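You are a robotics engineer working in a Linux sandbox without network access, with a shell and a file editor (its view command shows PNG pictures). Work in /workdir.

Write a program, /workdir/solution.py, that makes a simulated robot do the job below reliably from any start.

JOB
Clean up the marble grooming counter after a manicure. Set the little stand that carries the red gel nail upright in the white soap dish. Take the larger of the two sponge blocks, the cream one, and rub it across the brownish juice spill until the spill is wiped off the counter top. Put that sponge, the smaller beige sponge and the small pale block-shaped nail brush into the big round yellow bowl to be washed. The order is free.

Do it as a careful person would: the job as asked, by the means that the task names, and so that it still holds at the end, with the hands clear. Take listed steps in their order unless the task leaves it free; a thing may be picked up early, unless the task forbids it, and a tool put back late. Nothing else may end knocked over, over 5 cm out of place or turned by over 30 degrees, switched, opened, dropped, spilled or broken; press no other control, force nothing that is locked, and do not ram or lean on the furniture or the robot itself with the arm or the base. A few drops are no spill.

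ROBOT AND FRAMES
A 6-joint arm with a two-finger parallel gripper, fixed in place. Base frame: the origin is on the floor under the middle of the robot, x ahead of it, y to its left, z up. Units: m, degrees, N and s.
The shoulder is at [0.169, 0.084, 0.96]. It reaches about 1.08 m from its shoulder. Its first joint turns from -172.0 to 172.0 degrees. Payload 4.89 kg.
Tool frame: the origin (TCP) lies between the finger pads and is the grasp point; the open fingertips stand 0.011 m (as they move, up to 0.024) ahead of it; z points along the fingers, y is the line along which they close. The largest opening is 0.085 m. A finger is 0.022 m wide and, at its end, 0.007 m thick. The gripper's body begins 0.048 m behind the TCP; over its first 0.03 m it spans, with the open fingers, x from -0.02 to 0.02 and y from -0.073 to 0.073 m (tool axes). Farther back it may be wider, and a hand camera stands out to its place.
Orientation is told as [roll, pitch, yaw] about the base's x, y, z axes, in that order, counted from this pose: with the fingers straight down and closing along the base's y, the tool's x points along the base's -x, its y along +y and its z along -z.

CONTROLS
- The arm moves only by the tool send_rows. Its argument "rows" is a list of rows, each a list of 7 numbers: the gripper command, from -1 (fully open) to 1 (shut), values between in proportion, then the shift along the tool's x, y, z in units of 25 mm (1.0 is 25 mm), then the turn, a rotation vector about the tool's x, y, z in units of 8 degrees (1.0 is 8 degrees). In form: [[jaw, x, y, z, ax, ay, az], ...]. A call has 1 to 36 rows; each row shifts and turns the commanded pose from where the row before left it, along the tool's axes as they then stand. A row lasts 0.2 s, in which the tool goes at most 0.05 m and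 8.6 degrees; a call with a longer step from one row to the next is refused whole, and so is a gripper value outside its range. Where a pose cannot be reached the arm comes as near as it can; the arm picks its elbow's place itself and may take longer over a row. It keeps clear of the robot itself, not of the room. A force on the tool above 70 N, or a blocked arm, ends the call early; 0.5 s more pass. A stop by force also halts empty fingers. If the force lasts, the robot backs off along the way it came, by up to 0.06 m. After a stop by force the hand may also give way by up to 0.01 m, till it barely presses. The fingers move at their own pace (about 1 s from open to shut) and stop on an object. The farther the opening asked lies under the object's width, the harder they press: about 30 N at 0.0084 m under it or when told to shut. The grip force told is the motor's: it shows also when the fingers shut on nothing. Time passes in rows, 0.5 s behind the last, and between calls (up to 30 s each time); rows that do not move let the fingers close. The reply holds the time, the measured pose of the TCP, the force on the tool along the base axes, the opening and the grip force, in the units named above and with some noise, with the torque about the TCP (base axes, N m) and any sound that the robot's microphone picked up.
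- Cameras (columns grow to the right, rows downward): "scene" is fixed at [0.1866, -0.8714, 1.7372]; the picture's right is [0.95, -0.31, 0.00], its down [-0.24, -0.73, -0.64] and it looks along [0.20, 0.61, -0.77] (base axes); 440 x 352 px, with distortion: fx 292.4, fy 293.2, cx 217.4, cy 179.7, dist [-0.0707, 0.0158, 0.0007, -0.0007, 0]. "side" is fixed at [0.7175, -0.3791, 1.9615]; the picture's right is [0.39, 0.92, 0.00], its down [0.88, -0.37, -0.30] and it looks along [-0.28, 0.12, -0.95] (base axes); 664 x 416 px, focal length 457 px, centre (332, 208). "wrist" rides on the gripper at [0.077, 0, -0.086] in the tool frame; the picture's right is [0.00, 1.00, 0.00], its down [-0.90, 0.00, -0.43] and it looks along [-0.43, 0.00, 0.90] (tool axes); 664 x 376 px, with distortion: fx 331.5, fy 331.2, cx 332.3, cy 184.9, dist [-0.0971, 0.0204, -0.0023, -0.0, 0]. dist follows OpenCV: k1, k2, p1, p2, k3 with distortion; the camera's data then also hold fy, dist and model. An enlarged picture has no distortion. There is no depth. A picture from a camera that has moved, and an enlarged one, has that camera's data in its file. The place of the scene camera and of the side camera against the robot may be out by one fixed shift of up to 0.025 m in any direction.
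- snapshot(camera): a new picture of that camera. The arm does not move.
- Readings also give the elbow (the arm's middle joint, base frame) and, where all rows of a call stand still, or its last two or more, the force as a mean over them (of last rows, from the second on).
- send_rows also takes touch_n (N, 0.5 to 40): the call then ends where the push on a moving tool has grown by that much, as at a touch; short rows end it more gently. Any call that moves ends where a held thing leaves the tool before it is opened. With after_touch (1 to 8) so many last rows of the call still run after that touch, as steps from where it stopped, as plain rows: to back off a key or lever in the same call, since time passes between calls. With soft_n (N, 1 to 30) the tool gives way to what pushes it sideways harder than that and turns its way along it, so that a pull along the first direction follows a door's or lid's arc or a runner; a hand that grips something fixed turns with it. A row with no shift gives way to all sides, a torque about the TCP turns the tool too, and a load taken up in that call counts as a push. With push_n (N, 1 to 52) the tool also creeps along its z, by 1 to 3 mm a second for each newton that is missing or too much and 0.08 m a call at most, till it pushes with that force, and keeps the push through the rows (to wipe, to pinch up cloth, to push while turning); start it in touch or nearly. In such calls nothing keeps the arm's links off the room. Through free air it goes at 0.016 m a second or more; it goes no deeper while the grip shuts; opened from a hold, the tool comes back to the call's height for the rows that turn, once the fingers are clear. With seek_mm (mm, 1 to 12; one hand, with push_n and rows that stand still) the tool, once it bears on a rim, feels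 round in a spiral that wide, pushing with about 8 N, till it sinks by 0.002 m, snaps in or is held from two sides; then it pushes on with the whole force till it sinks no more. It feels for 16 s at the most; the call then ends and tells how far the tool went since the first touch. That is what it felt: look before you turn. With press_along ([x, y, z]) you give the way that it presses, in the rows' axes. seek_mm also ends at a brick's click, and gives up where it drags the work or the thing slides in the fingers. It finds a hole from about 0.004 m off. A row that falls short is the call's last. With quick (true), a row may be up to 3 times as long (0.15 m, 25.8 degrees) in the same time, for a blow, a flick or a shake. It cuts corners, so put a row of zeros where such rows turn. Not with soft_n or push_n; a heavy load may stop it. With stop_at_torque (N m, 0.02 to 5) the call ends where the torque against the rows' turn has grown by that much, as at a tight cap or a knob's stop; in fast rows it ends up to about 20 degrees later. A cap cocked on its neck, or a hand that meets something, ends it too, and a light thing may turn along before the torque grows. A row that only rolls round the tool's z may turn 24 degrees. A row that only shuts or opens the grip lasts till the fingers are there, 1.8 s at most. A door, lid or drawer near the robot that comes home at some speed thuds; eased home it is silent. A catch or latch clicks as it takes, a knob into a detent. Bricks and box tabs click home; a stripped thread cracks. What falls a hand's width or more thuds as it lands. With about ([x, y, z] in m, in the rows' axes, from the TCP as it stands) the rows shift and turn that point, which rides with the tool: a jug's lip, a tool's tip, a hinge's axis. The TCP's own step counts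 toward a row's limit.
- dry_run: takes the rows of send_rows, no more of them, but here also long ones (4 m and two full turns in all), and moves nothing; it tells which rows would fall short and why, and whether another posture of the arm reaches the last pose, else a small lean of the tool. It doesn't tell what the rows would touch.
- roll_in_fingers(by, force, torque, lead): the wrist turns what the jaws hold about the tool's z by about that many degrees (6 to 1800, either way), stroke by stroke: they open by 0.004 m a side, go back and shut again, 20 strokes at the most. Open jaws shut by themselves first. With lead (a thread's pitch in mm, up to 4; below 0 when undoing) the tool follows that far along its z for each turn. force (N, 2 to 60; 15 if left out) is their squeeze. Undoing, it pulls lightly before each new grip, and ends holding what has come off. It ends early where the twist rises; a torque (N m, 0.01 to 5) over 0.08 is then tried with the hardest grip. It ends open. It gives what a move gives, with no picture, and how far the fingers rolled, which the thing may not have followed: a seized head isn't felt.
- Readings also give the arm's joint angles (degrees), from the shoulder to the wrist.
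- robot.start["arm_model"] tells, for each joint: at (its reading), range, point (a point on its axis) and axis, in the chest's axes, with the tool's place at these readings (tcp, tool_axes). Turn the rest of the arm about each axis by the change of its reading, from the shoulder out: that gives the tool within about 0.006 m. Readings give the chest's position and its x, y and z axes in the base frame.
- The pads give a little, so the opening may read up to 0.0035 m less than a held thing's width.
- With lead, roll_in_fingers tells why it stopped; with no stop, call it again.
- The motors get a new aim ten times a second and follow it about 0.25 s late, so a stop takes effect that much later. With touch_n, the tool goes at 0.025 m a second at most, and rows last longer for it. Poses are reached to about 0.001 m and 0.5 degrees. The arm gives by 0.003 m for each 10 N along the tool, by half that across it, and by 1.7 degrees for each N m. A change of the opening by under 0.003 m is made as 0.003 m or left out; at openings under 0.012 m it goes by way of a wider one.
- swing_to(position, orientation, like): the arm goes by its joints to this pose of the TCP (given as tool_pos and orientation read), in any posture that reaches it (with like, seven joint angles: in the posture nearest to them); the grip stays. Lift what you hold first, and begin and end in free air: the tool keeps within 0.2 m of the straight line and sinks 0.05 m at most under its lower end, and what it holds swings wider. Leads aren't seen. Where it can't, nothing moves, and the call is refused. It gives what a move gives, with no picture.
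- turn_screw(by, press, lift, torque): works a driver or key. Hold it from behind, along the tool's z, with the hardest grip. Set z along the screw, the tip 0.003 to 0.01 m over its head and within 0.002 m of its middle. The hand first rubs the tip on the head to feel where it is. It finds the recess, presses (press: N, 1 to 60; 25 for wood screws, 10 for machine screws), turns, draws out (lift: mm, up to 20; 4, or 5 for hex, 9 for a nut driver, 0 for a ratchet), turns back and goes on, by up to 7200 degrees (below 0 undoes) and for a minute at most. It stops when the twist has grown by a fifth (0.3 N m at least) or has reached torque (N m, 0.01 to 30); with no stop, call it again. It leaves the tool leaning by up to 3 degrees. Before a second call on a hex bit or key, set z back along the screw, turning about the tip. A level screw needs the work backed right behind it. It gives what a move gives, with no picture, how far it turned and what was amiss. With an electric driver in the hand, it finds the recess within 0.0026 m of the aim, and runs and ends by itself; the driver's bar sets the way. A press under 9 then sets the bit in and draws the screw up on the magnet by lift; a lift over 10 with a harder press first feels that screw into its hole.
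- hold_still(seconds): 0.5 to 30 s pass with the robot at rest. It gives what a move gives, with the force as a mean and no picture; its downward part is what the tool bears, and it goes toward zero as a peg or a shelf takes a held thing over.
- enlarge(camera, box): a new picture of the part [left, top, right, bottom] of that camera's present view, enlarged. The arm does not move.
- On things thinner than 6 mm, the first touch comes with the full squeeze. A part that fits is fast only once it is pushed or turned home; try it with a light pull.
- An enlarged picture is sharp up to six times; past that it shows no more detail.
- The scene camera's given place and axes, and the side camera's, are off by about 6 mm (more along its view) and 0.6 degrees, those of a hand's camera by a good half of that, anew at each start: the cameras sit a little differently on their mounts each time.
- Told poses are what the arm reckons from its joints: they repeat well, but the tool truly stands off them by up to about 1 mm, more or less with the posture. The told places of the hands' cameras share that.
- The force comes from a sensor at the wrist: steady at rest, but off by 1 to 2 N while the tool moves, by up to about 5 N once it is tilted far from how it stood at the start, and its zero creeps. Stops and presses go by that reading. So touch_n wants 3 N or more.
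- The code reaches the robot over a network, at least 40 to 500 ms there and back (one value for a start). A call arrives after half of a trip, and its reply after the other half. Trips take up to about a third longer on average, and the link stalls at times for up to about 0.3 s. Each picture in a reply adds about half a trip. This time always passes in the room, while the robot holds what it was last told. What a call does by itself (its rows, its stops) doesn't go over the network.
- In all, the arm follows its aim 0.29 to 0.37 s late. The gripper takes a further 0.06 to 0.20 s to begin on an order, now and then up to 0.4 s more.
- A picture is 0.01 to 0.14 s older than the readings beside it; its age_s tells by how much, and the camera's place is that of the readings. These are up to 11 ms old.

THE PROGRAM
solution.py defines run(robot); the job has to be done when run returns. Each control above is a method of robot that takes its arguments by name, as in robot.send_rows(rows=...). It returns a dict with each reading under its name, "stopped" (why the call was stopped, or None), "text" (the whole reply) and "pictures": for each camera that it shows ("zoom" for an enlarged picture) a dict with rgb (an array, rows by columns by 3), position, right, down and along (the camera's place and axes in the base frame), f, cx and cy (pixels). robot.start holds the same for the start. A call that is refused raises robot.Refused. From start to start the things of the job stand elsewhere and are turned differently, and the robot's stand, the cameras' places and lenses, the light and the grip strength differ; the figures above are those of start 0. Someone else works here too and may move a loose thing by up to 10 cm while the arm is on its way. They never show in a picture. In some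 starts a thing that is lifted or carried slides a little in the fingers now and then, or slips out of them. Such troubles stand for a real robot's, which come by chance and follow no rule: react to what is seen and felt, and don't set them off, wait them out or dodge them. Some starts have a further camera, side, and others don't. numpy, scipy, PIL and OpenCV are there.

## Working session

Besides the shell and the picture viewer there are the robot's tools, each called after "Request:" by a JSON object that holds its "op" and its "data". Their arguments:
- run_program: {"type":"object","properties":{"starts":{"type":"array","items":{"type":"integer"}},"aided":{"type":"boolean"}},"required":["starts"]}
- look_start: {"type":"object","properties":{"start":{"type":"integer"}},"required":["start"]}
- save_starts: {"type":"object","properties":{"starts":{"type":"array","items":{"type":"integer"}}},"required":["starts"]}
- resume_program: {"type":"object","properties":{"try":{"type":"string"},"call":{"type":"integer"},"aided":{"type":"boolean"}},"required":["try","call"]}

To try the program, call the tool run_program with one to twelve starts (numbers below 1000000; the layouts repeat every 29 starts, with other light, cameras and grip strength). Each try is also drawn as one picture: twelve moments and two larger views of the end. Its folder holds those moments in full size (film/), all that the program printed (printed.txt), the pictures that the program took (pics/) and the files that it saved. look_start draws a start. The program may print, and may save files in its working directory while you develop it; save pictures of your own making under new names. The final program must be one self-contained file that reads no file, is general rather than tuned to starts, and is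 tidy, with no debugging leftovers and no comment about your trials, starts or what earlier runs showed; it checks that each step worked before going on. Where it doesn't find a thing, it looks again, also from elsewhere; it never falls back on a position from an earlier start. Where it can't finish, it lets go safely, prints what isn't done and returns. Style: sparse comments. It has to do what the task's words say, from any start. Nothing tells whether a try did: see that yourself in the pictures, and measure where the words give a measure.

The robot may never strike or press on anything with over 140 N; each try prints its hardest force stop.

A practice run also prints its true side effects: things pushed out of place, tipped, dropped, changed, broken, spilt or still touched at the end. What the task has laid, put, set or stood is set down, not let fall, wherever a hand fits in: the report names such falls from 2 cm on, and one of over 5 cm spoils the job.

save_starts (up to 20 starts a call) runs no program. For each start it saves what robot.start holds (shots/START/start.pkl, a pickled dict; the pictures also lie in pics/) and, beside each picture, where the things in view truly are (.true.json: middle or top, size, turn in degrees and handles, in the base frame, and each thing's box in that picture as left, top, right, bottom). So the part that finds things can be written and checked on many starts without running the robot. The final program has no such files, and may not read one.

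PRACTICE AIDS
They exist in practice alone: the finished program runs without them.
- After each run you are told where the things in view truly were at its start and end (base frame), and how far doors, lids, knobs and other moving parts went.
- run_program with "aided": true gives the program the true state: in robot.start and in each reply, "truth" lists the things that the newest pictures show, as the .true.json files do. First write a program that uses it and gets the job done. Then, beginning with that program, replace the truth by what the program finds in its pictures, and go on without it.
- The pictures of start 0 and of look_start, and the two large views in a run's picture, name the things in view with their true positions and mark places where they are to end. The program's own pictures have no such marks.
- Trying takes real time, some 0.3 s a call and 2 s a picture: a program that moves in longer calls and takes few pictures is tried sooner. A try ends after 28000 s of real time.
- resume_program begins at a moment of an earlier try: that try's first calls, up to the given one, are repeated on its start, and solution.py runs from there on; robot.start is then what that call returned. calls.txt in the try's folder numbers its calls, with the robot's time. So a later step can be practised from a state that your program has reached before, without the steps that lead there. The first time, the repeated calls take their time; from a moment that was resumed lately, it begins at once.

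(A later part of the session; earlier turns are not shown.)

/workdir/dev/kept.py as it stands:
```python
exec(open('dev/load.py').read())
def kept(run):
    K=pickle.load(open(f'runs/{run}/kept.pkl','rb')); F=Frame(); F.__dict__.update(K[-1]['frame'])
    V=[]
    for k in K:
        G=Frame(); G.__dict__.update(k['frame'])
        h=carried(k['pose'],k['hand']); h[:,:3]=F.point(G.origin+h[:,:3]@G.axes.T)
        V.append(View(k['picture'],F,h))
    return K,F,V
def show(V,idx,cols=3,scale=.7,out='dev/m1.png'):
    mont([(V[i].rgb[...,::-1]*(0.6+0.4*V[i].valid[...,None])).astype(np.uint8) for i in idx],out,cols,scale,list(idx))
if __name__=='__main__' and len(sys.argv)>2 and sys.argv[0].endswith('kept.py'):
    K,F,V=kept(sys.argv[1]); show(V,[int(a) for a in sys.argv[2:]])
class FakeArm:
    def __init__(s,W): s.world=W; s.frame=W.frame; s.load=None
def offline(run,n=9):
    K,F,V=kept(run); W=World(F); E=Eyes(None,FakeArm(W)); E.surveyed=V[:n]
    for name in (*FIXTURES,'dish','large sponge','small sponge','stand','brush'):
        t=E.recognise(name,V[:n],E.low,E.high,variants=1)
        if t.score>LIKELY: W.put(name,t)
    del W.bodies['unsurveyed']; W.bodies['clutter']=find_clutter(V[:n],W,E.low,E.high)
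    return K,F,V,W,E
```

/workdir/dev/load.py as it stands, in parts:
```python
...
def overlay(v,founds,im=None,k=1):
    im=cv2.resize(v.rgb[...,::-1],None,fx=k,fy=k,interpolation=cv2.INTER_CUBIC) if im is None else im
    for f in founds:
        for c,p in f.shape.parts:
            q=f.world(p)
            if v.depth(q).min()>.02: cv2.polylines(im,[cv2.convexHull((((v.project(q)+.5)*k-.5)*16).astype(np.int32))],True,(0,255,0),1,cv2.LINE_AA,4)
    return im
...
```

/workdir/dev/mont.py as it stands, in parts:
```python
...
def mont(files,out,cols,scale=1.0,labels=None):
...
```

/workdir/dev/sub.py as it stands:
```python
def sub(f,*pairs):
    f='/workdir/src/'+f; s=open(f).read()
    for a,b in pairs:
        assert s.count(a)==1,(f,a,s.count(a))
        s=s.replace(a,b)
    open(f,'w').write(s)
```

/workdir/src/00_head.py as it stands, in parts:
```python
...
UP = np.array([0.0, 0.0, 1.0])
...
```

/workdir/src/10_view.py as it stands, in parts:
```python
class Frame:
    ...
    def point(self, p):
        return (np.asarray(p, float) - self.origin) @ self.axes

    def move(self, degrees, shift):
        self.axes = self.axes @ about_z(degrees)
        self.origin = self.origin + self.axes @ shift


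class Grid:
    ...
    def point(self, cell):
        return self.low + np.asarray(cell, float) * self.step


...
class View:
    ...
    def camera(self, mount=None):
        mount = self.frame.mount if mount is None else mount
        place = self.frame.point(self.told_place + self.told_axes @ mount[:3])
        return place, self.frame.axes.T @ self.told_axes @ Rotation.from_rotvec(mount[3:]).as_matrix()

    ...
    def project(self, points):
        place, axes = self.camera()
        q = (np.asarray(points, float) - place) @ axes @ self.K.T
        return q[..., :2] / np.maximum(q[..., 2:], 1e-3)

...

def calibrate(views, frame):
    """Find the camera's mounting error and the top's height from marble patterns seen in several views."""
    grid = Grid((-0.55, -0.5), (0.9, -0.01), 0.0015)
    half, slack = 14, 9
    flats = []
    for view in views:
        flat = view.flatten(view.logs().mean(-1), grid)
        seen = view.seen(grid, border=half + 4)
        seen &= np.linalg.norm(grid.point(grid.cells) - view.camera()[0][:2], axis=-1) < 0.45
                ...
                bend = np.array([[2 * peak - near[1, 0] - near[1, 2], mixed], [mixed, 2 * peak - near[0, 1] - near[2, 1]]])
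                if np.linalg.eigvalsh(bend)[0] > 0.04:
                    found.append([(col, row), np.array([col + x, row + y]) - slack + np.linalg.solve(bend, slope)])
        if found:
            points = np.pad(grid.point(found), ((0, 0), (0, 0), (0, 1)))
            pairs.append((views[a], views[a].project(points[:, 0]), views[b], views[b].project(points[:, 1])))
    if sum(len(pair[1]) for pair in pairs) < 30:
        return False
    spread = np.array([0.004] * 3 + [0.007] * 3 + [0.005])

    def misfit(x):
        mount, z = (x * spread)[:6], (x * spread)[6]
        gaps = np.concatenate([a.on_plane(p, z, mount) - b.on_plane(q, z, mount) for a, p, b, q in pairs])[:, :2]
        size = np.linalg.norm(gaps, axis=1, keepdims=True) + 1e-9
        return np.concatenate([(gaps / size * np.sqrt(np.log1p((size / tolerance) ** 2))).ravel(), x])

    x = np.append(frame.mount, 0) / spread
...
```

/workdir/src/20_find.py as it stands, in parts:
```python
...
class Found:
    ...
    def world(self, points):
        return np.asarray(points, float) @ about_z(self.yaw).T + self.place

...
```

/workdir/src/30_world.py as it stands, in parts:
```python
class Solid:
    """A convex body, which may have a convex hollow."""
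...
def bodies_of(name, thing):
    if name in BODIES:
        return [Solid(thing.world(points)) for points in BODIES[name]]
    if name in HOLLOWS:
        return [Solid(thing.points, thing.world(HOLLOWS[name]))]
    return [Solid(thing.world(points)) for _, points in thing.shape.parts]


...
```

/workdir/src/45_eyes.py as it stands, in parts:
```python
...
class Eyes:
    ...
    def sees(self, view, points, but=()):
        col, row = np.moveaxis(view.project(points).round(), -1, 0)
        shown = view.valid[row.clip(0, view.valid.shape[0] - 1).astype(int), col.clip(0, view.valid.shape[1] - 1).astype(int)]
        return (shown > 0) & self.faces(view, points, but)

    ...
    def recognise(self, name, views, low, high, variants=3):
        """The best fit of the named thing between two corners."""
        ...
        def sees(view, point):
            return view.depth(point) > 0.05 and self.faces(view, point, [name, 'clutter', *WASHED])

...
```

Request:
{"op": "run_program", "data": {"starts": [0,4,6,8]}}

```text
start 0: the program ran to its end; ended at 286 s after 152 calls; force stops 0; side effects: none; picture: runs/009_start0/film.png
truly, at the start (base frame, m): gel nail stand middle [0.803, -0.247, 0.856], turned 171.0 degrees; soap dish top [0.233, -0.559, 0.845], turned -45.0 degrees; face sponge middle [0.53, -0.742, 0.855]; spinbowl top [0.75, -0.113, 0.844], turned -45.0 degrees; makeup sponge middle [0.495, -0.354, 0.854]; nail brush middle [0.41, -0.348, 0.846], turned -126.0 degrees
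truly, at the end (base frame, m): gel nail stand middle [0.234, -0.559, 0.86], turned 66.0 degrees; soap dish top [0.233, -0.559, 0.845], turned -45.0 degrees; face sponge middle [0.766, -0.127, 0.859]; spinbowl top [0.75, -0.113, 0.844], turned -45.0 degrees; makeup sponge middle [0.721, -0.076, 0.858]; nail brush middle [0.412, -0.349, 0.846], turned -126.0 degrees; drip bowl middle [0.75, -0.113, 0.884], turned -45.0 degrees; roller heater switch middle [0.895, -0.202, 0.863], turned to -0.0 degrees (shut 0.0, open 50.0); heated roller middle [0.898, -0.007, 0.871], turned -45.0 degrees; roller heater lid middle [0.99, -0.213, 0.934], turned to -0.0 degrees (shut 0.0, open 105.0); roller heater middle [0.983, -0.205, 0.87], turned -135.0 degrees; heated roller middle [0.933, 0.057, 0.871], turned -45.0 degrees; heated roller middle [0.891, 0.099, 0.871], turned -45.0 degrees; nail lamp button middle [0.714, -0.403, 0.932], slid to -0.0 (shut 0.0, open 0.003); gel nail stand middle [0.559, -0.247, 0.856], turned -123.0 degrees; nail lamp middle [0.728, -0.375, 0.884], turned -135.0 degrees
truly, parts that move: flosser dial turns from 0 (shut) to 180 (open) degrees: 0 at the start, 0 to 0 on the way, 0 at the end; demister switch turns from 0 (shut) to 50 (open) degrees: -0 at the start, -0 to -0 on the way, -0 at the end; nail lamp button slides from 0 (shut) to 3 (open) mm: -0 at the start, -0 to -0 on the way, -0 at the end; third brown hair serum pump slides from 0 (shut) to 13 (open) mm: -0 at the start, -0 to -0 on the way, -0 at the end; hair dryer switch turns from 0 (shut) to 50 (open) degrees: -0 at the start, -0 to -0 on the way, -0 at the end; roller heater switch turns from 0 (shut) to 50 (open) degrees: -0 at the start, -0 to -0 on the way, -0 at the end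; roller heater lid turns from 0 (shut) to 105 (open) degrees: -0 at the start, -0 to -0 on the way, -0 at the end; towel warmer dial turns from 0 (shut) to 180 (open) degrees: 0 at the start, 0 to 0 on the way, 0 at the end
{'brush': np.False_, 'small sponge': True, 'stand': np.True_, 'spill': True, 'large sponge': True}

start 4: the program crashed; ended at 97 s after 56 calls; force stops 0; side effects: none; picture: runs/009_start4/film.png
truly, at the start (base frame, m): gel nail stand middle [0.65, -0.004, 0.856], turned 175.0 degrees; soap dish top [0.234, -0.488, 0.845], turned -45.0 degrees; face sponge middle [0.531, -0.672, 0.855]; spinbowl top [0.754, -0.044, 0.844], turned -45.0 degrees; makeup sponge middle [0.495, -0.283, 0.854]; nail brush middle [0.395, -0.274, 0.846], turned 151.0 degrees; soap dish middle [0.234, -0.488, 0.863], turned -45.0 degrees
truly, at the end (base frame, m): gel nail stand middle [0.65, -0.004, 0.856], turned 175.0 degrees; soap dish top [0.234, -0.488, 0.845], turned -45.0 degrees; face sponge middle [0.531, -0.672, 0.855]; spinbowl top [0.754, -0.044, 0.844], turned -45.0 degrees; makeup sponge middle [0.495, -0.283, 0.854]; nail brush middle [0.733, -0.033, 0.85], turned -135.0 degrees; drip bowl middle [0.754, -0.044, 0.884], turned -45.0 degrees; roller heater switch middle [0.895, -0.13, 0.863], turned to -0.0 degrees (shut 0.0, open 50.0); gel nail stand middle [0.559, -0.177, 0.856], turned -123.0 degrees; heated roller middle [0.898, 0.064, 0.871], turned -45.0 degrees; nail lamp button middle [0.714, -0.332, 0.932], slid to -0.0 (shut 0.0, open 0.003); nail lamp middle [0.728, -0.304, 0.884], turned -135.0 degrees; roller heater lid middle [0.99, -0.142, 0.934], turned to -0.0 degrees (shut 0.0, open 105.0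); roller heater middle [0.983, -0.134, 0.87], turned -135.0 degrees; heated roller middle [0.933, 0.128, 0.871], turned -45.0 degrees; heated roller middle [0.891, 0.17, 0.871], turned -45.0 degrees
truly, parts that move: flosser dial turns from 0 (shut) to 180 (open) degrees: 0 at the start, 0 to 0 on the way, 0 at the end; demister switch turns from 0 (shut) to 50 (open) degrees: -0 at the start, -0 to -0 on the way, -0 at the end; nail lamp button slides from 0 (shut) to 3 (open) mm: -0 at the start, -0 to -0 on the way, -0 at the end; hair dryer switch turns from 0 (shut) to 50 (open) degrees: -0 at the start, -0 to -0 on the way, -0 at the end; roller heater switch turns from 0 (shut) to 50 (open) degrees: -0 at the start, -0 to -0 on the way, -0 at the end; roller heater lid turns from 0 (shut) to 105 (open) degrees: -0 at the start, -0 to -0 on the way, -0 at the end; wax warmer lid turns from 0 (shut) to 105 (open) degrees: -0 at the start, -0 to -0 on the way, -0 at the end; wax warmer dial turns from 0 (shut) to 180 (open) degrees: 0 at the start, 0 to 0 on the way, 0 at the end
scipy.spatial._qhull._Qhull.__init__
scipy.spatial._qhull.QhullError: QH6154 Qhull precision error: Initial simplex is flat (facet 1 is coplanar with the interior point)

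While executing:  | qhull i Qt
Options selected for Qhull 2020.2.r 2020/08/31:
  run-id 788281839  incidence  Qtriangulate  _pre-merge  _zero-centrum
  _max-width 0.044  Error-roundoff 5.7e-16  _one-merge 4e-15
  _near-inside 2e-14  Visible-distance 1.1e-15  U-max-coplanar 1.1e-15
  Width-outside 2.3e-15  _wide-facet 6.9e-15  _maxoutside 4.6e-15

The input to qhull appears to be less than 3 dimensional, or a
computation has overflowed.

Qhull could not construct a clearly convex simplex from points:
- p3(v4):  0.53  -0.1 0.017
- p1(v3):  0.49  -0.1 0.017
- p2(v2):  0.53 -0.12 0.017
- p0(v1):  0.49 -0.12 0.017

The center point is coplanar with a facet, or a vertex is coplanar
with a neighboring facet.  The maximum round off error for
computing distances is 5.7e-16.  The center point, facets and distances
to the center point are as follows:

center point   0.5123  -0.1122    0.017

facet p1 p2 p0 distance=    0
facet p3 p2 p0 distance=    0
facet p3 p1 p0 distance=    0
facet p3 p1 p2 distance=    0

These points either have a maximum or minimum x-coordinate, or
they maximize the determinant for k coordinates.  Trial points
are first selected from points that maximize a coordinate.

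The min and max coordinates for each dimension are:
  0:    0.4903    0.5343  difference= 0.044
  1:   -0.1212  -2.225e-308  difference= 0.1212
  2:     0.017     0.017  difference=    0

If the input should be full dimensional, you have several options that
may determine an initial simplex:
  - use 'QJ'  to joggle the input and make it full dimensional
  - use 'QbB' to scale the points to the unit cube
  - use 'QR0' to randomly rotate the input for different maximum points
  - use 'Qs'  to search all points for the initial simplex
  - use 'En'  to specify a maximum roundoff error less than 5.7e-16.
  - trace execution with 'T3' to see the determinant for each point.

If the input is lower dimensional:
  - use 'QJ' to joggle the input and make it full dimensional
  - use 'Qbk:0Bk:0' to delete coordinate k from the input.  You should
    pick the coordinate with the least range.  The hull will have the
    correct topology.
  - determine the flat containing the points, rotate the points
    into a coordinate plane, and delete the other coordinates.
  - add one or more points to make the input full dimensional.

start 6: the program crashed; ended at 95 s after 56 calls; force stops 0; side effects: none; picture: runs/009_start6/film.png
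truly, at the start (base frame, m): gel nail stand middle [0.701, -0.002, 0.856], turned 70.0 degrees; soap dish top [0.127, -0.523, 0.845], turned -45.0 degrees; face sponge middle [0.425, -0.707, 0.855]; spinbowl top [0.643, -0.078, 0.844], turned -45.0 degrees; makeup sponge middle [0.389, -0.318, 0.854]; nail brush middle [0.473, -0.445, 0.846], turned 40.0 degrees; flosser wand middle [0.435, -0.534, 1.056], turned -135.0 degrees; nail lamp button middle [0.608, -0.367, 0.932], slid to -0.0 (shut 0.0, open 0.003)
truly, at the end (base frame, m): gel nail stand middle [0.701, -0.002, 0.856], turned 70.0 degrees; soap dish top [0.127, -0.523, 0.845], turned -45.0 degrees; face sponge middle [0.425, -0.707, 0.855]; spinbowl top [0.644, -0.078, 0.844], turned -45.0 degrees; makeup sponge middle [0.389, -0.318, 0.854]; nail brush middle [0.616, -0.058, 0.85], turned 45.0 degrees; drip bowl middle [0.644, -0.078, 0.884], turned -45.0 degrees; heated roller middle [0.792, 0.029, 0.871], turned -45.0 degrees; roller heater switch middle [0.789, -0.166, 0.863], turned to -0.0 degrees (shut 0.0, open 50.0); gel nail stand middle [0.453, -0.212, 0.856], turned -123.0 degrees; heated roller middle [0.785, 0.135, 0.871], turned -45.0 degrees; heated roller middle [0.827, 0.092, 0.871], turned -45.0 degrees; roller heater lid middle [0.884, -0.177, 0.934], turned to -0.0 degrees (shut 0.0, open 105.0); roller heater middle [0.877, -0.169, 0.87], turned -135.0 degrees; nail lamp button middle [0.608, -0.367, 0.932], slid to -0.0 (shut 0.0, open 0.003); nail lamp middle [0.622, -0.339, 0.884], turned -135.0 degrees
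truly, parts that move: nail lamp button slides from 0 (shut) to 3 (open) mm: -0 at the start, -0 to -0 on the way, -0 at the end; demister switch turns from 0 (shut) to 50 (open) degrees: -0 at the start, -0 to -0 on the way, -0 at the end; flosser dial turns from 0 (shut) to 180 (open) degrees: 0 at the start, 0 to 0 on the way, 0 at the end; hair dryer switch turns from 0 (shut) to 50 (open) degrees: -0 at the start, -0 to -0 on the way, -0 at the end; roller heater switch turns from 0 (shut) to 50 (open) degrees: -0 at the start, -0 to -0 on the way, -0 at the end; roller heater lid turns from 0 (shut) to 105 (open) degrees: -0 at the start, -0 to -0 on the way, -0 at the end; wax warmer lid turns from 0 (shut) to 105 (open) degrees: -0 at the start, -0 to -0 on the way, -0 at the end; wax warmer dial turns from 0 (shut) to 180 (open) degrees: 0 at the start, 0 to 0 on the way, 0 at the end
patial._qhull._Qhull.__init__
scipy.spatial._qhull.QhullError: QH6154 Qhull precision error: Initial simplex is flat (facet 1 is coplanar with the interior point)

While executing:  | qhull i Qt
Options selected for Qhull 2020.2.r 2020/08/31:
  run-id 788197804  incidence  Qtriangulate  _pre-merge  _zero-centrum
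  _max-width 0.044  Error-roundoff 4.6e-16  _one-merge 3.2e-15
  _near-inside 1.6e-14  Visible-distance 9.2e-16  U-max-coplanar 9.2e-16
  Width-outside 1.8e-15  _wide-facet 5.5e-15  _maxoutside 3.7e-15

The input to qhull appears to be less than 3 dimensional, or a
computation has overflowed.

Qhull could not construct a clearly convex simplex from points:
- p3(v4):  0.42 -0.088 0.017
- p0(v3):  0.37 -0.11 0.017
- p2(v2):  0.42 -0.11 0.017
- p1(v1):  0.37 -0.089 0.017

The center point is coplanar with a facet, or a vertex is coplanar
with a neighboring facet.  The maximum round off error for
computing distances is 4.6e-16.  The center point, facets and distances
to the center point are as follows:

center point   0.3963 -0.09766    0.017

facet p0 p2 p1 distance=    0
facet p3 p2 p1 distance=    0
facet p3 p0 p1 distance=    0
facet p3 p0 p2 distance=    0

These points either have a maximum or minimum x-coordinate, or
they maximize the determinant for k coordinates.  Trial points
are first selected from points that maximize a coordinate.

The min and max coordinates for each dimension are:
  0:    0.3742    0.4185  difference= 0.04431
  1:    -0.107  -2.225e-308  difference= 0.107
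  2:     0.017     0.017  difference=    0

If the input should be full dimensional, you have several options that
may determine an initial simplex:
  - use 'QJ'  to joggle the input and make it full dimensional
  - use 'QbB' to scale the points to the unit cube
  - use 'QR0' to randomly rotate the input for different maximum points
  - use 'Qs'  to search all points for the initial simplex
  - use 'En'  to specify a maximum roundoff error less than 4.6e-16.
  - trace execution with 'T3' to see the determinant for each point.

If the input is lower dimensional:
  - use 'QJ' to joggle the input and make it full dimensional
  - use 'Qbk:0Bk:0' to delete coordinate k from the input.  You should
    pick the coordinate with the least range.  The hull will have the
    correct topology.
  - determine the flat containing the points, rotate the points
    into a coordinate plane, and delete the other coordinates.
  - add one or more points to make the input full dimensional.

start 8: the program ran to its end; ended at 305 s after 160 calls; force stops 0; side effects: none; picture: runs/009_start8/film.png
truly, at the start (base frame, m): gel nail stand middle [0.608, -0.136, 0.856], turned -4.0 degrees; soap dish top [0.198, -0.453, 0.845], turned -45.0 degrees; face sponge middle [0.495, -0.636, 0.855]; spinbowl top [0.703, 0.009, 0.844], turned -47.0 degrees; makeup sponge middle [0.46, -0.248, 0.854]; nail brush middle [0.736, -0.097, 0.846], turned 106.0 degrees
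truly, at the end (base frame, m): gel nail stand middle [0.198, -0.455, 0.86], turned 0.0 degrees; soap dish top [0.198, -0.453, 0.845], turned -45.0 degrees; face sponge middle [0.721, 0.015, 0.887]; spinbowl top [0.703, 0.009, 0.844], turned -47.0 degrees; makeup sponge middle [0.731, 0.011, 0.858]; nail brush middle [0.696, 0.039, 0.85], turned 61.0 degrees; drip bowl middle [0.703, 0.009, 0.884], turned -47.0 degrees; heated roller middle [0.863, 0.099, 0.871], turned -45.0 degrees; roller heater switch middle [0.859, -0.095, 0.863], turned to -0.0 degrees (shut 0.0, open 50.0); roller heater lid middle [0.955, -0.107, 0.934], turned to -0.0 degrees (shut 0.0, open 105.0); heated roller middle [0.898, 0.163, 0.871], turned -45.0 degrees; heated roller middle [0.856, 0.205, 0.871], turned -45.0 degrees; roller heater middle [0.948, -0.099, 0.87], turned -135.0 degrees; gel nail stand middle [0.523, -0.141, 0.856], turned -123.0 degrees; nail lamp button middle [0.679, -0.297, 0.932], slid to -0.0 (shut 0.0, open 0.003); nail lamp middle [0.693, -0.269, 0.884], turned -135.0 degrees
truly, parts that move: flosser dial turns from 0 (shut) to 180 (open) degrees: 0 at the start, 0 to 0 on the way, 0 at the end; demister switch turns from 0 (shut) to 50 (open) degrees: -0 at the start, -0 to -0 on the way, -0 at the end; hair dryer switch turns from 0 (shut) to 50 (open) degrees: -0 at the start, -0 to -0 on the way, -0 at the end; nail lamp button slides from 0 (shut) to 3 (open) mm: -0 at the start, -0 to -0 on the way, -0 at the end; roller heater switch turns from 0 (shut) to 50 (open) degrees: -0 at the start, -0 to -0 on the way, -0 at the end; roller heater lid turns from 0 (shut) to 105 (open) degrees: -0 at the start, -0 to -0 on the way, -0 at the end; towel warmer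 dial turns from 0 (shut) to 180 (open) degrees: 0 at the start, 0 to 0 on the way, 0 at the end; towel warmer door turns from 0 (shut) to 105 (open) degrees: 0 at the start, 0 to 0 on the way, 0 at the end
{'brush': True, 'small sponge': True, 'stand': np.True_, 'spill': True, 'large sponge': True}
```

```bash
cd /workdir; for s in 0 4 6 8; do echo == $s; grep -v ' pic \| see \|moved?\|stop stopped' runs/009_start$s/log.txt | cut -c1-150 | head -50; done
```

```text
== 0
   27 frame 45 [ 0.3394 -0.3394  0.8412] [ 0.0019  0.0032 -0.0028  0.0029  0.0039 -0.0037] 10
   27 spill [-0.11  -0.168] [-0.034 -0.07 ]
   55 grasp brush [   0.044    -0.057     0.0249 -171.        0.        0.    ] w 0.024 0.046 room 0.02228 0
   66 down brush False [ 0.0003 -0.0006 -0.0034  0.3    -0.2     0.2   ]
   67 grip 0.0242 30.1
   70 MISHAP brush no free place [   0.0443   -0.057     0.0929 -171.1      -0.1      -0.2   ] 0.0242 29.4
   70 MISHAP brush no free place [   0.0443   -0.057     0.0929 -171.1      -0.1      -0.2   ] 0.0242 29.4
   70 MISHAP brush no free place [   0.0443   -0.057     0.0929 -171.1      -0.1      -0.2   ] 0.0242 29.4
   70 MISHAP brush no free place [   0.0443   -0.057     0.0929 -171.1      -0.1      -0.2   ] 0.0242 29.4
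   70 MISHAP brush no free place [   0.0443   -0.057     0.0929 -171.1      -0.1      -0.2   ] 0.0242 29.4
   70 MISHAP brush no free place [   0.0443   -0.057     0.0929 -171.1      -0.1      -0.2   ] 0.0242 29.4
   70 MISHAP brush no free place [   0.0443   -0.057     0.0929 -171.1      -0.1      -0.2   ] 0.0242 29.4
   70 MISHAP brush no free place [   0.0443   -0.057     0.0929 -171.1      -0.1      -0.2   ] 0.0242 29.4
   70 MISHAP brush no free place [   0.0443   -0.057     0.0929 -171.1      -0.1      -0.2   ] 0.0242 29.4
   70 MISHAP brush no free place [   0.0443   -0.057     0.0929 -171.1      -0.1      -0.2   ] 0.0242 29.4
   91 grasp small sponge [   0.1007   -0.1208    0.0314 -160.        0.        0.    ] w 0.041 0.063 room 0.01785 0
  104 down small sponge False [-0.0012 -0.0009  0.0001 -0.1    -0.4     0.1   ]
  106 grip 0.0265 4.4
  126 set small sponge True [  0.4562  -0.1011   0.0361 -90.      -0.       0.    ] [ 0.     -0.     -0.0017  0.     -0.1     0.    ]
  143 grasp stand [  0.393   -0.2642   0.0367  34.     -10.       0.    ] w 0.0132 0.0352 room 0.008318 0.5178
  155 down stand False [-0.0006 -0.0004 -0.0001  0.4    -0.3    -0.2   ]
  157 grip 0.0129 30.2
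  186 set stand True [ -0.2308  -0.0783   0.0417 -69.     -10.3      0.    ] [ 0.0006 -0.0006 -0.0012 -0.1    -0.2    -0.2   ]
  207 grasp large sponge [-0.1494 -0.4203  0.0278 -5.      0.      0.    ] w 0.061 0.083 room 0.01366 0.02402
  221 down large sponge False [-0.0002 -0.0002  0.0009  0.1     0.     -0.1   ]
  223 grip 0.0386 6.5
  234 wipe True [-0.0946 -0.1662  0.0308 -4.9     0.      0.    ] [ 0.0005 -0.0009  0.0011 -0.2    -0.      0.    ] 9
  236    0.0287 [1.9, -1.4, 3.3] 6.2
  239    0.0266 [-2.5, 2.9, 4.8] 6.6
  240    0.0264 [-3.0, -1.0, 5.5] 7.6
  242    0.0265 [2.3, -2.4, 5.7] 6.9
  245    0.0257 [-2.5, 3.6, 6.2] 6.9
  247    0.026 [-3.7, -1.2, 5.3] 6.8
  249    0.0254 [2.9, -2.2, 6.2] 7
  251    0.0254 [-2.6, 4.0, 5.8] 6.8
  258 left 0 0.6835
  274 set large sponge True [ 0.4529 -0.1503  0.0628  0.      0.      0.    ] [-0.0004 -0.0009 -0.0241 -0.1     0.1     0.1   ]
== 4
   27 frame 45 [ 0.2916 -0.3133  0.836 ] [-0.0024  0.0007  0.002  -0.0001  0.0048 -0.0003] 10
   27 spill [-0.048 -0.172] [ 0.028 -0.074]
   52 grasp brush [   0.098    -0.0445    0.0249 -254.        0.        0.    ] w 0.024 0.046 room 0.03 0
   65 down brush True [-0.0003 -0.0004  0.0009  0.1     0.1     0.1   ]
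   68 grip 0.0239 28.1
   87 set brush True [   0.5099   -0.113     0.0328 -180.        0.        0.    ] [-0.0002 -0.0007  0.001   0.     -0.1     0.2   ]
== 6
   25 frame 45.2 [ 0.2687 -0.2687  0.8406] [ 0.0016 -0.0001  0.0001  0.0058 -0.0037  0.0061] 10
   25 spill [-0.16 -0.17] [-0.084 -0.07 ]
   52 grasp brush [  0.0202  -0.2682   0.0245 -95.     -20.       0.    ] w 0.05 0.072 room 0.009511 0.8543
   64 down brush False [-0.0002 -0.0007 -0.0042  0.3     0.3    -0.3   ]
   66 grip 0.0502 43
   84 set brush True [  0.3955  -0.103    0.0285 -90.      -4.8      0.    ] [-0.0007  0.0022  0.0032  0.2    -0.1    -0.2   ]
== 8
   29 frame 45 [ 0.2687 -0.2687  0.8383] [ 0.0006  0.0009 -0.0039 -0.0056  0.0021  0.0008] 10
   29 spill [-0.06 -0.17] [ 0.016 -0.072]
   55 grasp brush [   0.4497   -0.2109    0.0272 -118.       20.        0.    ] w 0.024 0.046 room 0.006536 0.7625
   72 down brush False [ 0.0003 -0.0006 -0.0016  0.2    -0.4     0.3   ]
   74 grip 0.0239 27.3
   90 set brush True [   0.5171   -0.086     0.0309 -165.       19.3       0.    ] [-0.0001  0.0001  0.0015 -0.1     0.2    -0.2   ]
  109 grasp small sponge [   0.1502   -0.1208    0.0314 -159.        0.        0.    ] w 0.041 0.063 room 0.03 0
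  123 down small sponge False [-0.0008  0.0002 -0.0007  0.1    -0.5     0.3   ]
  125 grip 0.0262 4.5
  151 set small sponge True [   0.5224   -0.1289    0.0355 -210.       -0.        0.    ] [ 0.0002  0.0005 -0.0019  0.2     0.1    -0.1   ]
  170 grasp stand [   0.334    -0.147     0.0352 -140.        0.        0.    ] w 0.0132 0.0352 room 0.02241 0
  184 down stand False [ 0.0002 -0.0006 -0.0008 -0.      0.1     0.    ]
  186 grip 0.0125 28.2
  200 set stand True [  -0.1818   -0.0815    0.0394 -135.        0.1       0.    ] [-0.0002 -0.0003 -0.0011  0.2    -0.     -0.1   ]
  220 grasp large sponge [-0.1009 -0.4207  0.0278 -5.      0.      0.    ] w 0.061 0.083 room 0.01331 0.04858
  239 down large sponge False [ 0.0001  0.0008 -0.0003 -0.1    -0.2     0.1   ]
  241 grip 0.0384 6.8
  252 wipe True [-0.0442 -0.1671  0.029  -4.7    -0.2     0.    ] [ 0.0003 -0.001   0.0016  0.      0.1     0.1   ] 9
  255    0.02643 [2.1, -2.3, 3.4] 6.9
  257    0.02513 [-2.1, 3.0, 6.0] 7.7
  259    0.02513 [-2.8, -1.0, 4.1] 6.9
  261    0.02453 [3.2, -3.1, 6.5] 8
  264    0.02443 [-3.0, 2.5, 5.9] 7.5
  265    0.02413 [-2.9, -1.3, 5.5] 7.5
  268    0.02433 [3.1, -4.0, 6.3] 7.7
  270    0.02433 [-2.8, 4.4, 7.6] 7.3
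  277 left 0 0.7293
  292 set large sponge True [ 0.52   -0.1185  0.061   0.     -0.2     0.    ] [ 0.0003 -0.0005 -0.0058 -0.1     0.1     0.    ]
```

```bash
cd /workdir && tail -12 runs/009_start8/log.txt | cut -c1-120; python - <<'E'
exec(open('dev/kept.py').read())
ims=[]
for r in ('009_start0','009_start8'):
    K,F,V=kept(r); n=len(V); ims+=[V[i].rgb[...,::-1] for i in (n-5,n-4,n-1)]
mont(ims,'dev/m1.png',3,.75)
E
```

```text
  274 pic 30 [ 0.03 -0.12  0.18 -4.7  -0.2   0.1 ]
  277 pic 31 [ 0.11 -0.13  0.13 -4.5  30.2   0.2 ]
  277 left 0 0.7293
  282 pic 32 [ 0.52 -0.12  0.17 -0.1  -0.1   0.1 ]
  282   see 32 bowl 0 0.62 [ 0.504 -0.11   0.   ] 0
  282 moved? bowl [0.001  0.0025 0.    ] 0
  292 stop stopped in row 5: the force on the tool changed by as much as was asked; the commanded pose now lies on the r
  292 set large sponge True [ 0.52   -0.1185  0.061   0.     -0.2     0.    ] [ 0.0003 -0.0005 -0.0058 -0.1     0.1     
  298 pic 33 [ 0.52 -0.12  0.21 -0.1  -0.1   0.  ]
  298   see 33 large sponge p 0.78 [ 0.522 -0.119  0.032] 3
  305 pic 34 [  0.52  -0.12   0.22 -99.8    0.     0.1 ]
  305   see 34 large sponge p 0.84 [ 0.522 -0.119  0.032] 3
```

View /workdir/dev/m1.png

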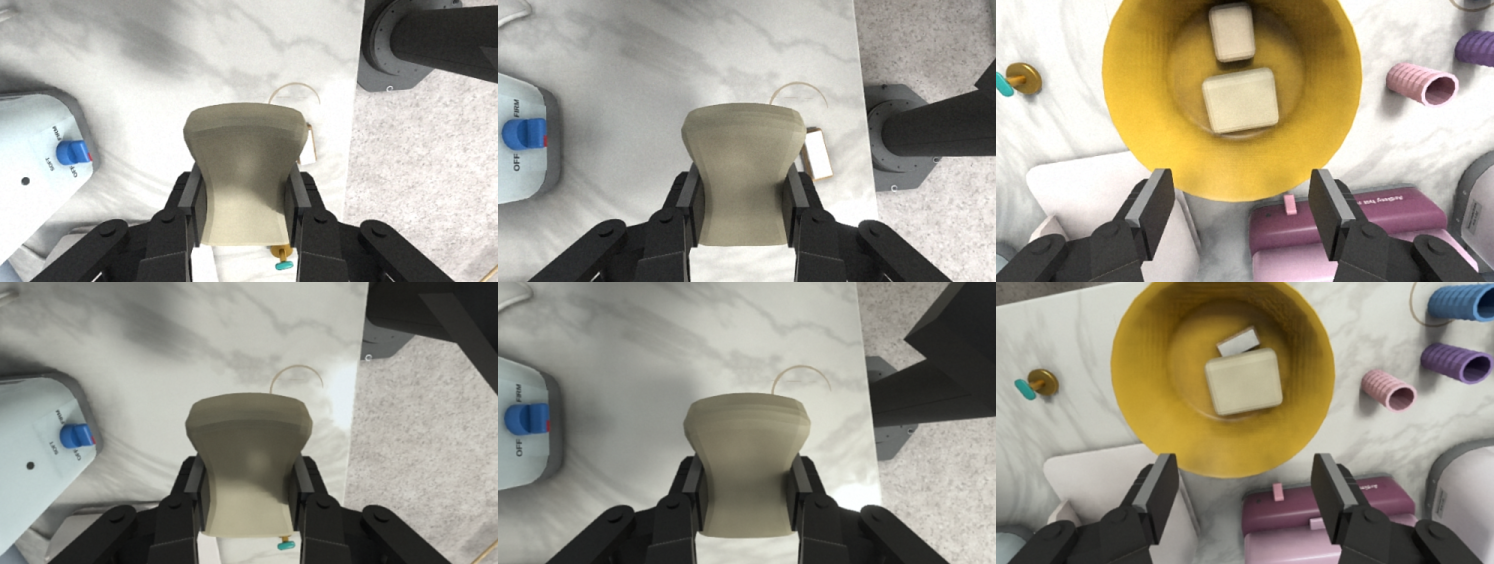

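```bash
cd /workdir && python - <<'E'
exec(open('dev/sub.py').read())
sub('10_view.py',("def calibrate(views, frame):","def calibrate(views, frame, height_error=0.005):"),("[0.007] * 3 + [0.005])","[0.007] * 3 + [height_error])"))
sub('30_world.py',("""    return [Solid(thing.world(points)) for _, points in thing.shape.parts]""","""    if 'stand' in name:
        return [Solid(thing.world(points)) for _, points in thing.shape.parts]
    return [Solid(thing.points)]"""))
E
cat > dev/t17.py <<'E'
exec(open('dev/kept.py').read())
truth={'009_start4':dict(brush=(.395,-.274),stand=(.65,-.004),bowl=(.754,-.044)),'009_start0':dict(brush=(.41,-.348),stand=(.803,-.247),bowl=(.75,-.113))}
for r,T in truth.items():
    K,F,V,W,E=offline(r)
    def rep(tag):
        out=[]
        for n,p in T.items():
            p=F.point([*p,.84])
            es=[(E.recognise(n,[v],p-.02,p+.02,1),v) for v in V[:12] if E.sees(v,p+.02*UP,[n])]
            out.append(n+' '+' '.join('%.1f'%(1000*np.linalg.norm((f.place-p)[:2])) for f,v in es if f.score>.5))
        print(r,tag,F.origin[2].round(4),F.mount,' | '.join(out))
    rep('before'); F.move(0,(.84-F.origin[2])*UP); rep('moved '); calibrate(V[:12],F,1e-4); rep('recal ')
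E
python dev/t17.py
```

```text
009_start4 before 0.836 [-0.0024  0.0007  0.002  -0.0001  0.0048 -0.0003] brush 12.7 3.4 2.2 4.4 0.4 | stand 2.9 | bowl 6.1 3.2 2.5
009_start4 moved  0.84 [-0.0024  0.0007  0.002  -0.0001  0.0048 -0.0003] brush 11.7 0.9 2.3 3.0 0.7 | stand 1.6 | bowl 6.2 1.1 2.1
009_start4 recal  0.8401 [-0.0013  0.0027 -0.002   0.0007  0.0048 -0.0002] brush 11.8 1.7 1.3 2.2 1.2 | stand 1.1 | bowl 4.3 1.4 1.1
009_start0 before 0.8412 [ 0.0019  0.0032 -0.0028  0.0029  0.0039 -0.0037] brush 0.7 0.7 1.5 0.7 1.2 1.2 1.2 | stand 1.1 0.7 | bowl 1.0 2.7 4.0 1.0
009_start0 moved  0.84 [ 0.0019  0.0032 -0.0028  0.0029  0.0039 -0.0037] brush 1.1 2.3 2.2 0.7 1.8 0.7 1.3 | stand 1.8 1.0 | bowl 1.4 4.3 5.1 2.1
009_start0 recal  0.8401 [ 0.0015  0.0025 -0.0019  0.0026  0.0046 -0.0033] brush 1.1 1.1 1.8 1.1 1.2 0.7 0.7 | stand 1.6 1.0 | bowl 0.5 4.3 4.0 1.4
```

```bash
cd /workdir && cat > dev/t18.py <<'E'
exec(open('dev/kept.py').read())
K,F,V,W,E=offline('009_start4'); F.move(0,(.84-F.origin[2])*UP)
b=W.things['brush']; ims=[]
for i,v in enumerate(V[:12]):
    if E.sees(v,b.place+.02*UP,['brush']):
        f=E.recognise('brush',[v],b.place-.02,b.place+.02,1); print(i,round(f.score,2),f.place-b.place,K[i]['picture'].get('age_s'),K[i]['pose'].round(2),v.project(b.place).round(),v.camera()[0].round(2))
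        ims.append(overlay(v,[b,W.things['bowl'],W.things['small sponge'],W.things['dish']]))
mont(ims[:2],'dev/m1.png',2)
E
python dev/t18.py
```

```text
3 0.62 [ 0.0023 -0.0102  0.    ] 0.041 [  -0.02   -0.02    0.31 -102.9   -15.1     0.  ] [451.   6.] [0.   0.06 0.37]
5 0.86 [0.0028 0.0008 0.    ] 0.019 [   0.33   -0.05    0.31 -103.    -15.     -0.1 ] [127.  56.] [0.35 0.02 0.37]
9 0.86 [0.0013 0.0018 0.    ] 0.022 [   0.1    -0.05    0.15 -105.      0.1     0.  ] [335. 132.] [0.11 0.02 0.23]
10 0.89 [0.0003 0.0028 0.    ] 0.045 [   0.14   -0.08    0.14 -125.      0.    -20.1 ] [337. 134.] [ 0.2  -0.03  0.22]
11 0.88 [0.0028 0.0008 0.    ] 0.016 [   0.1    -0.04    0.1  -253.8     0.     -0.1 ] [336. 168.] [ 0.12 -0.12  0.18]
```

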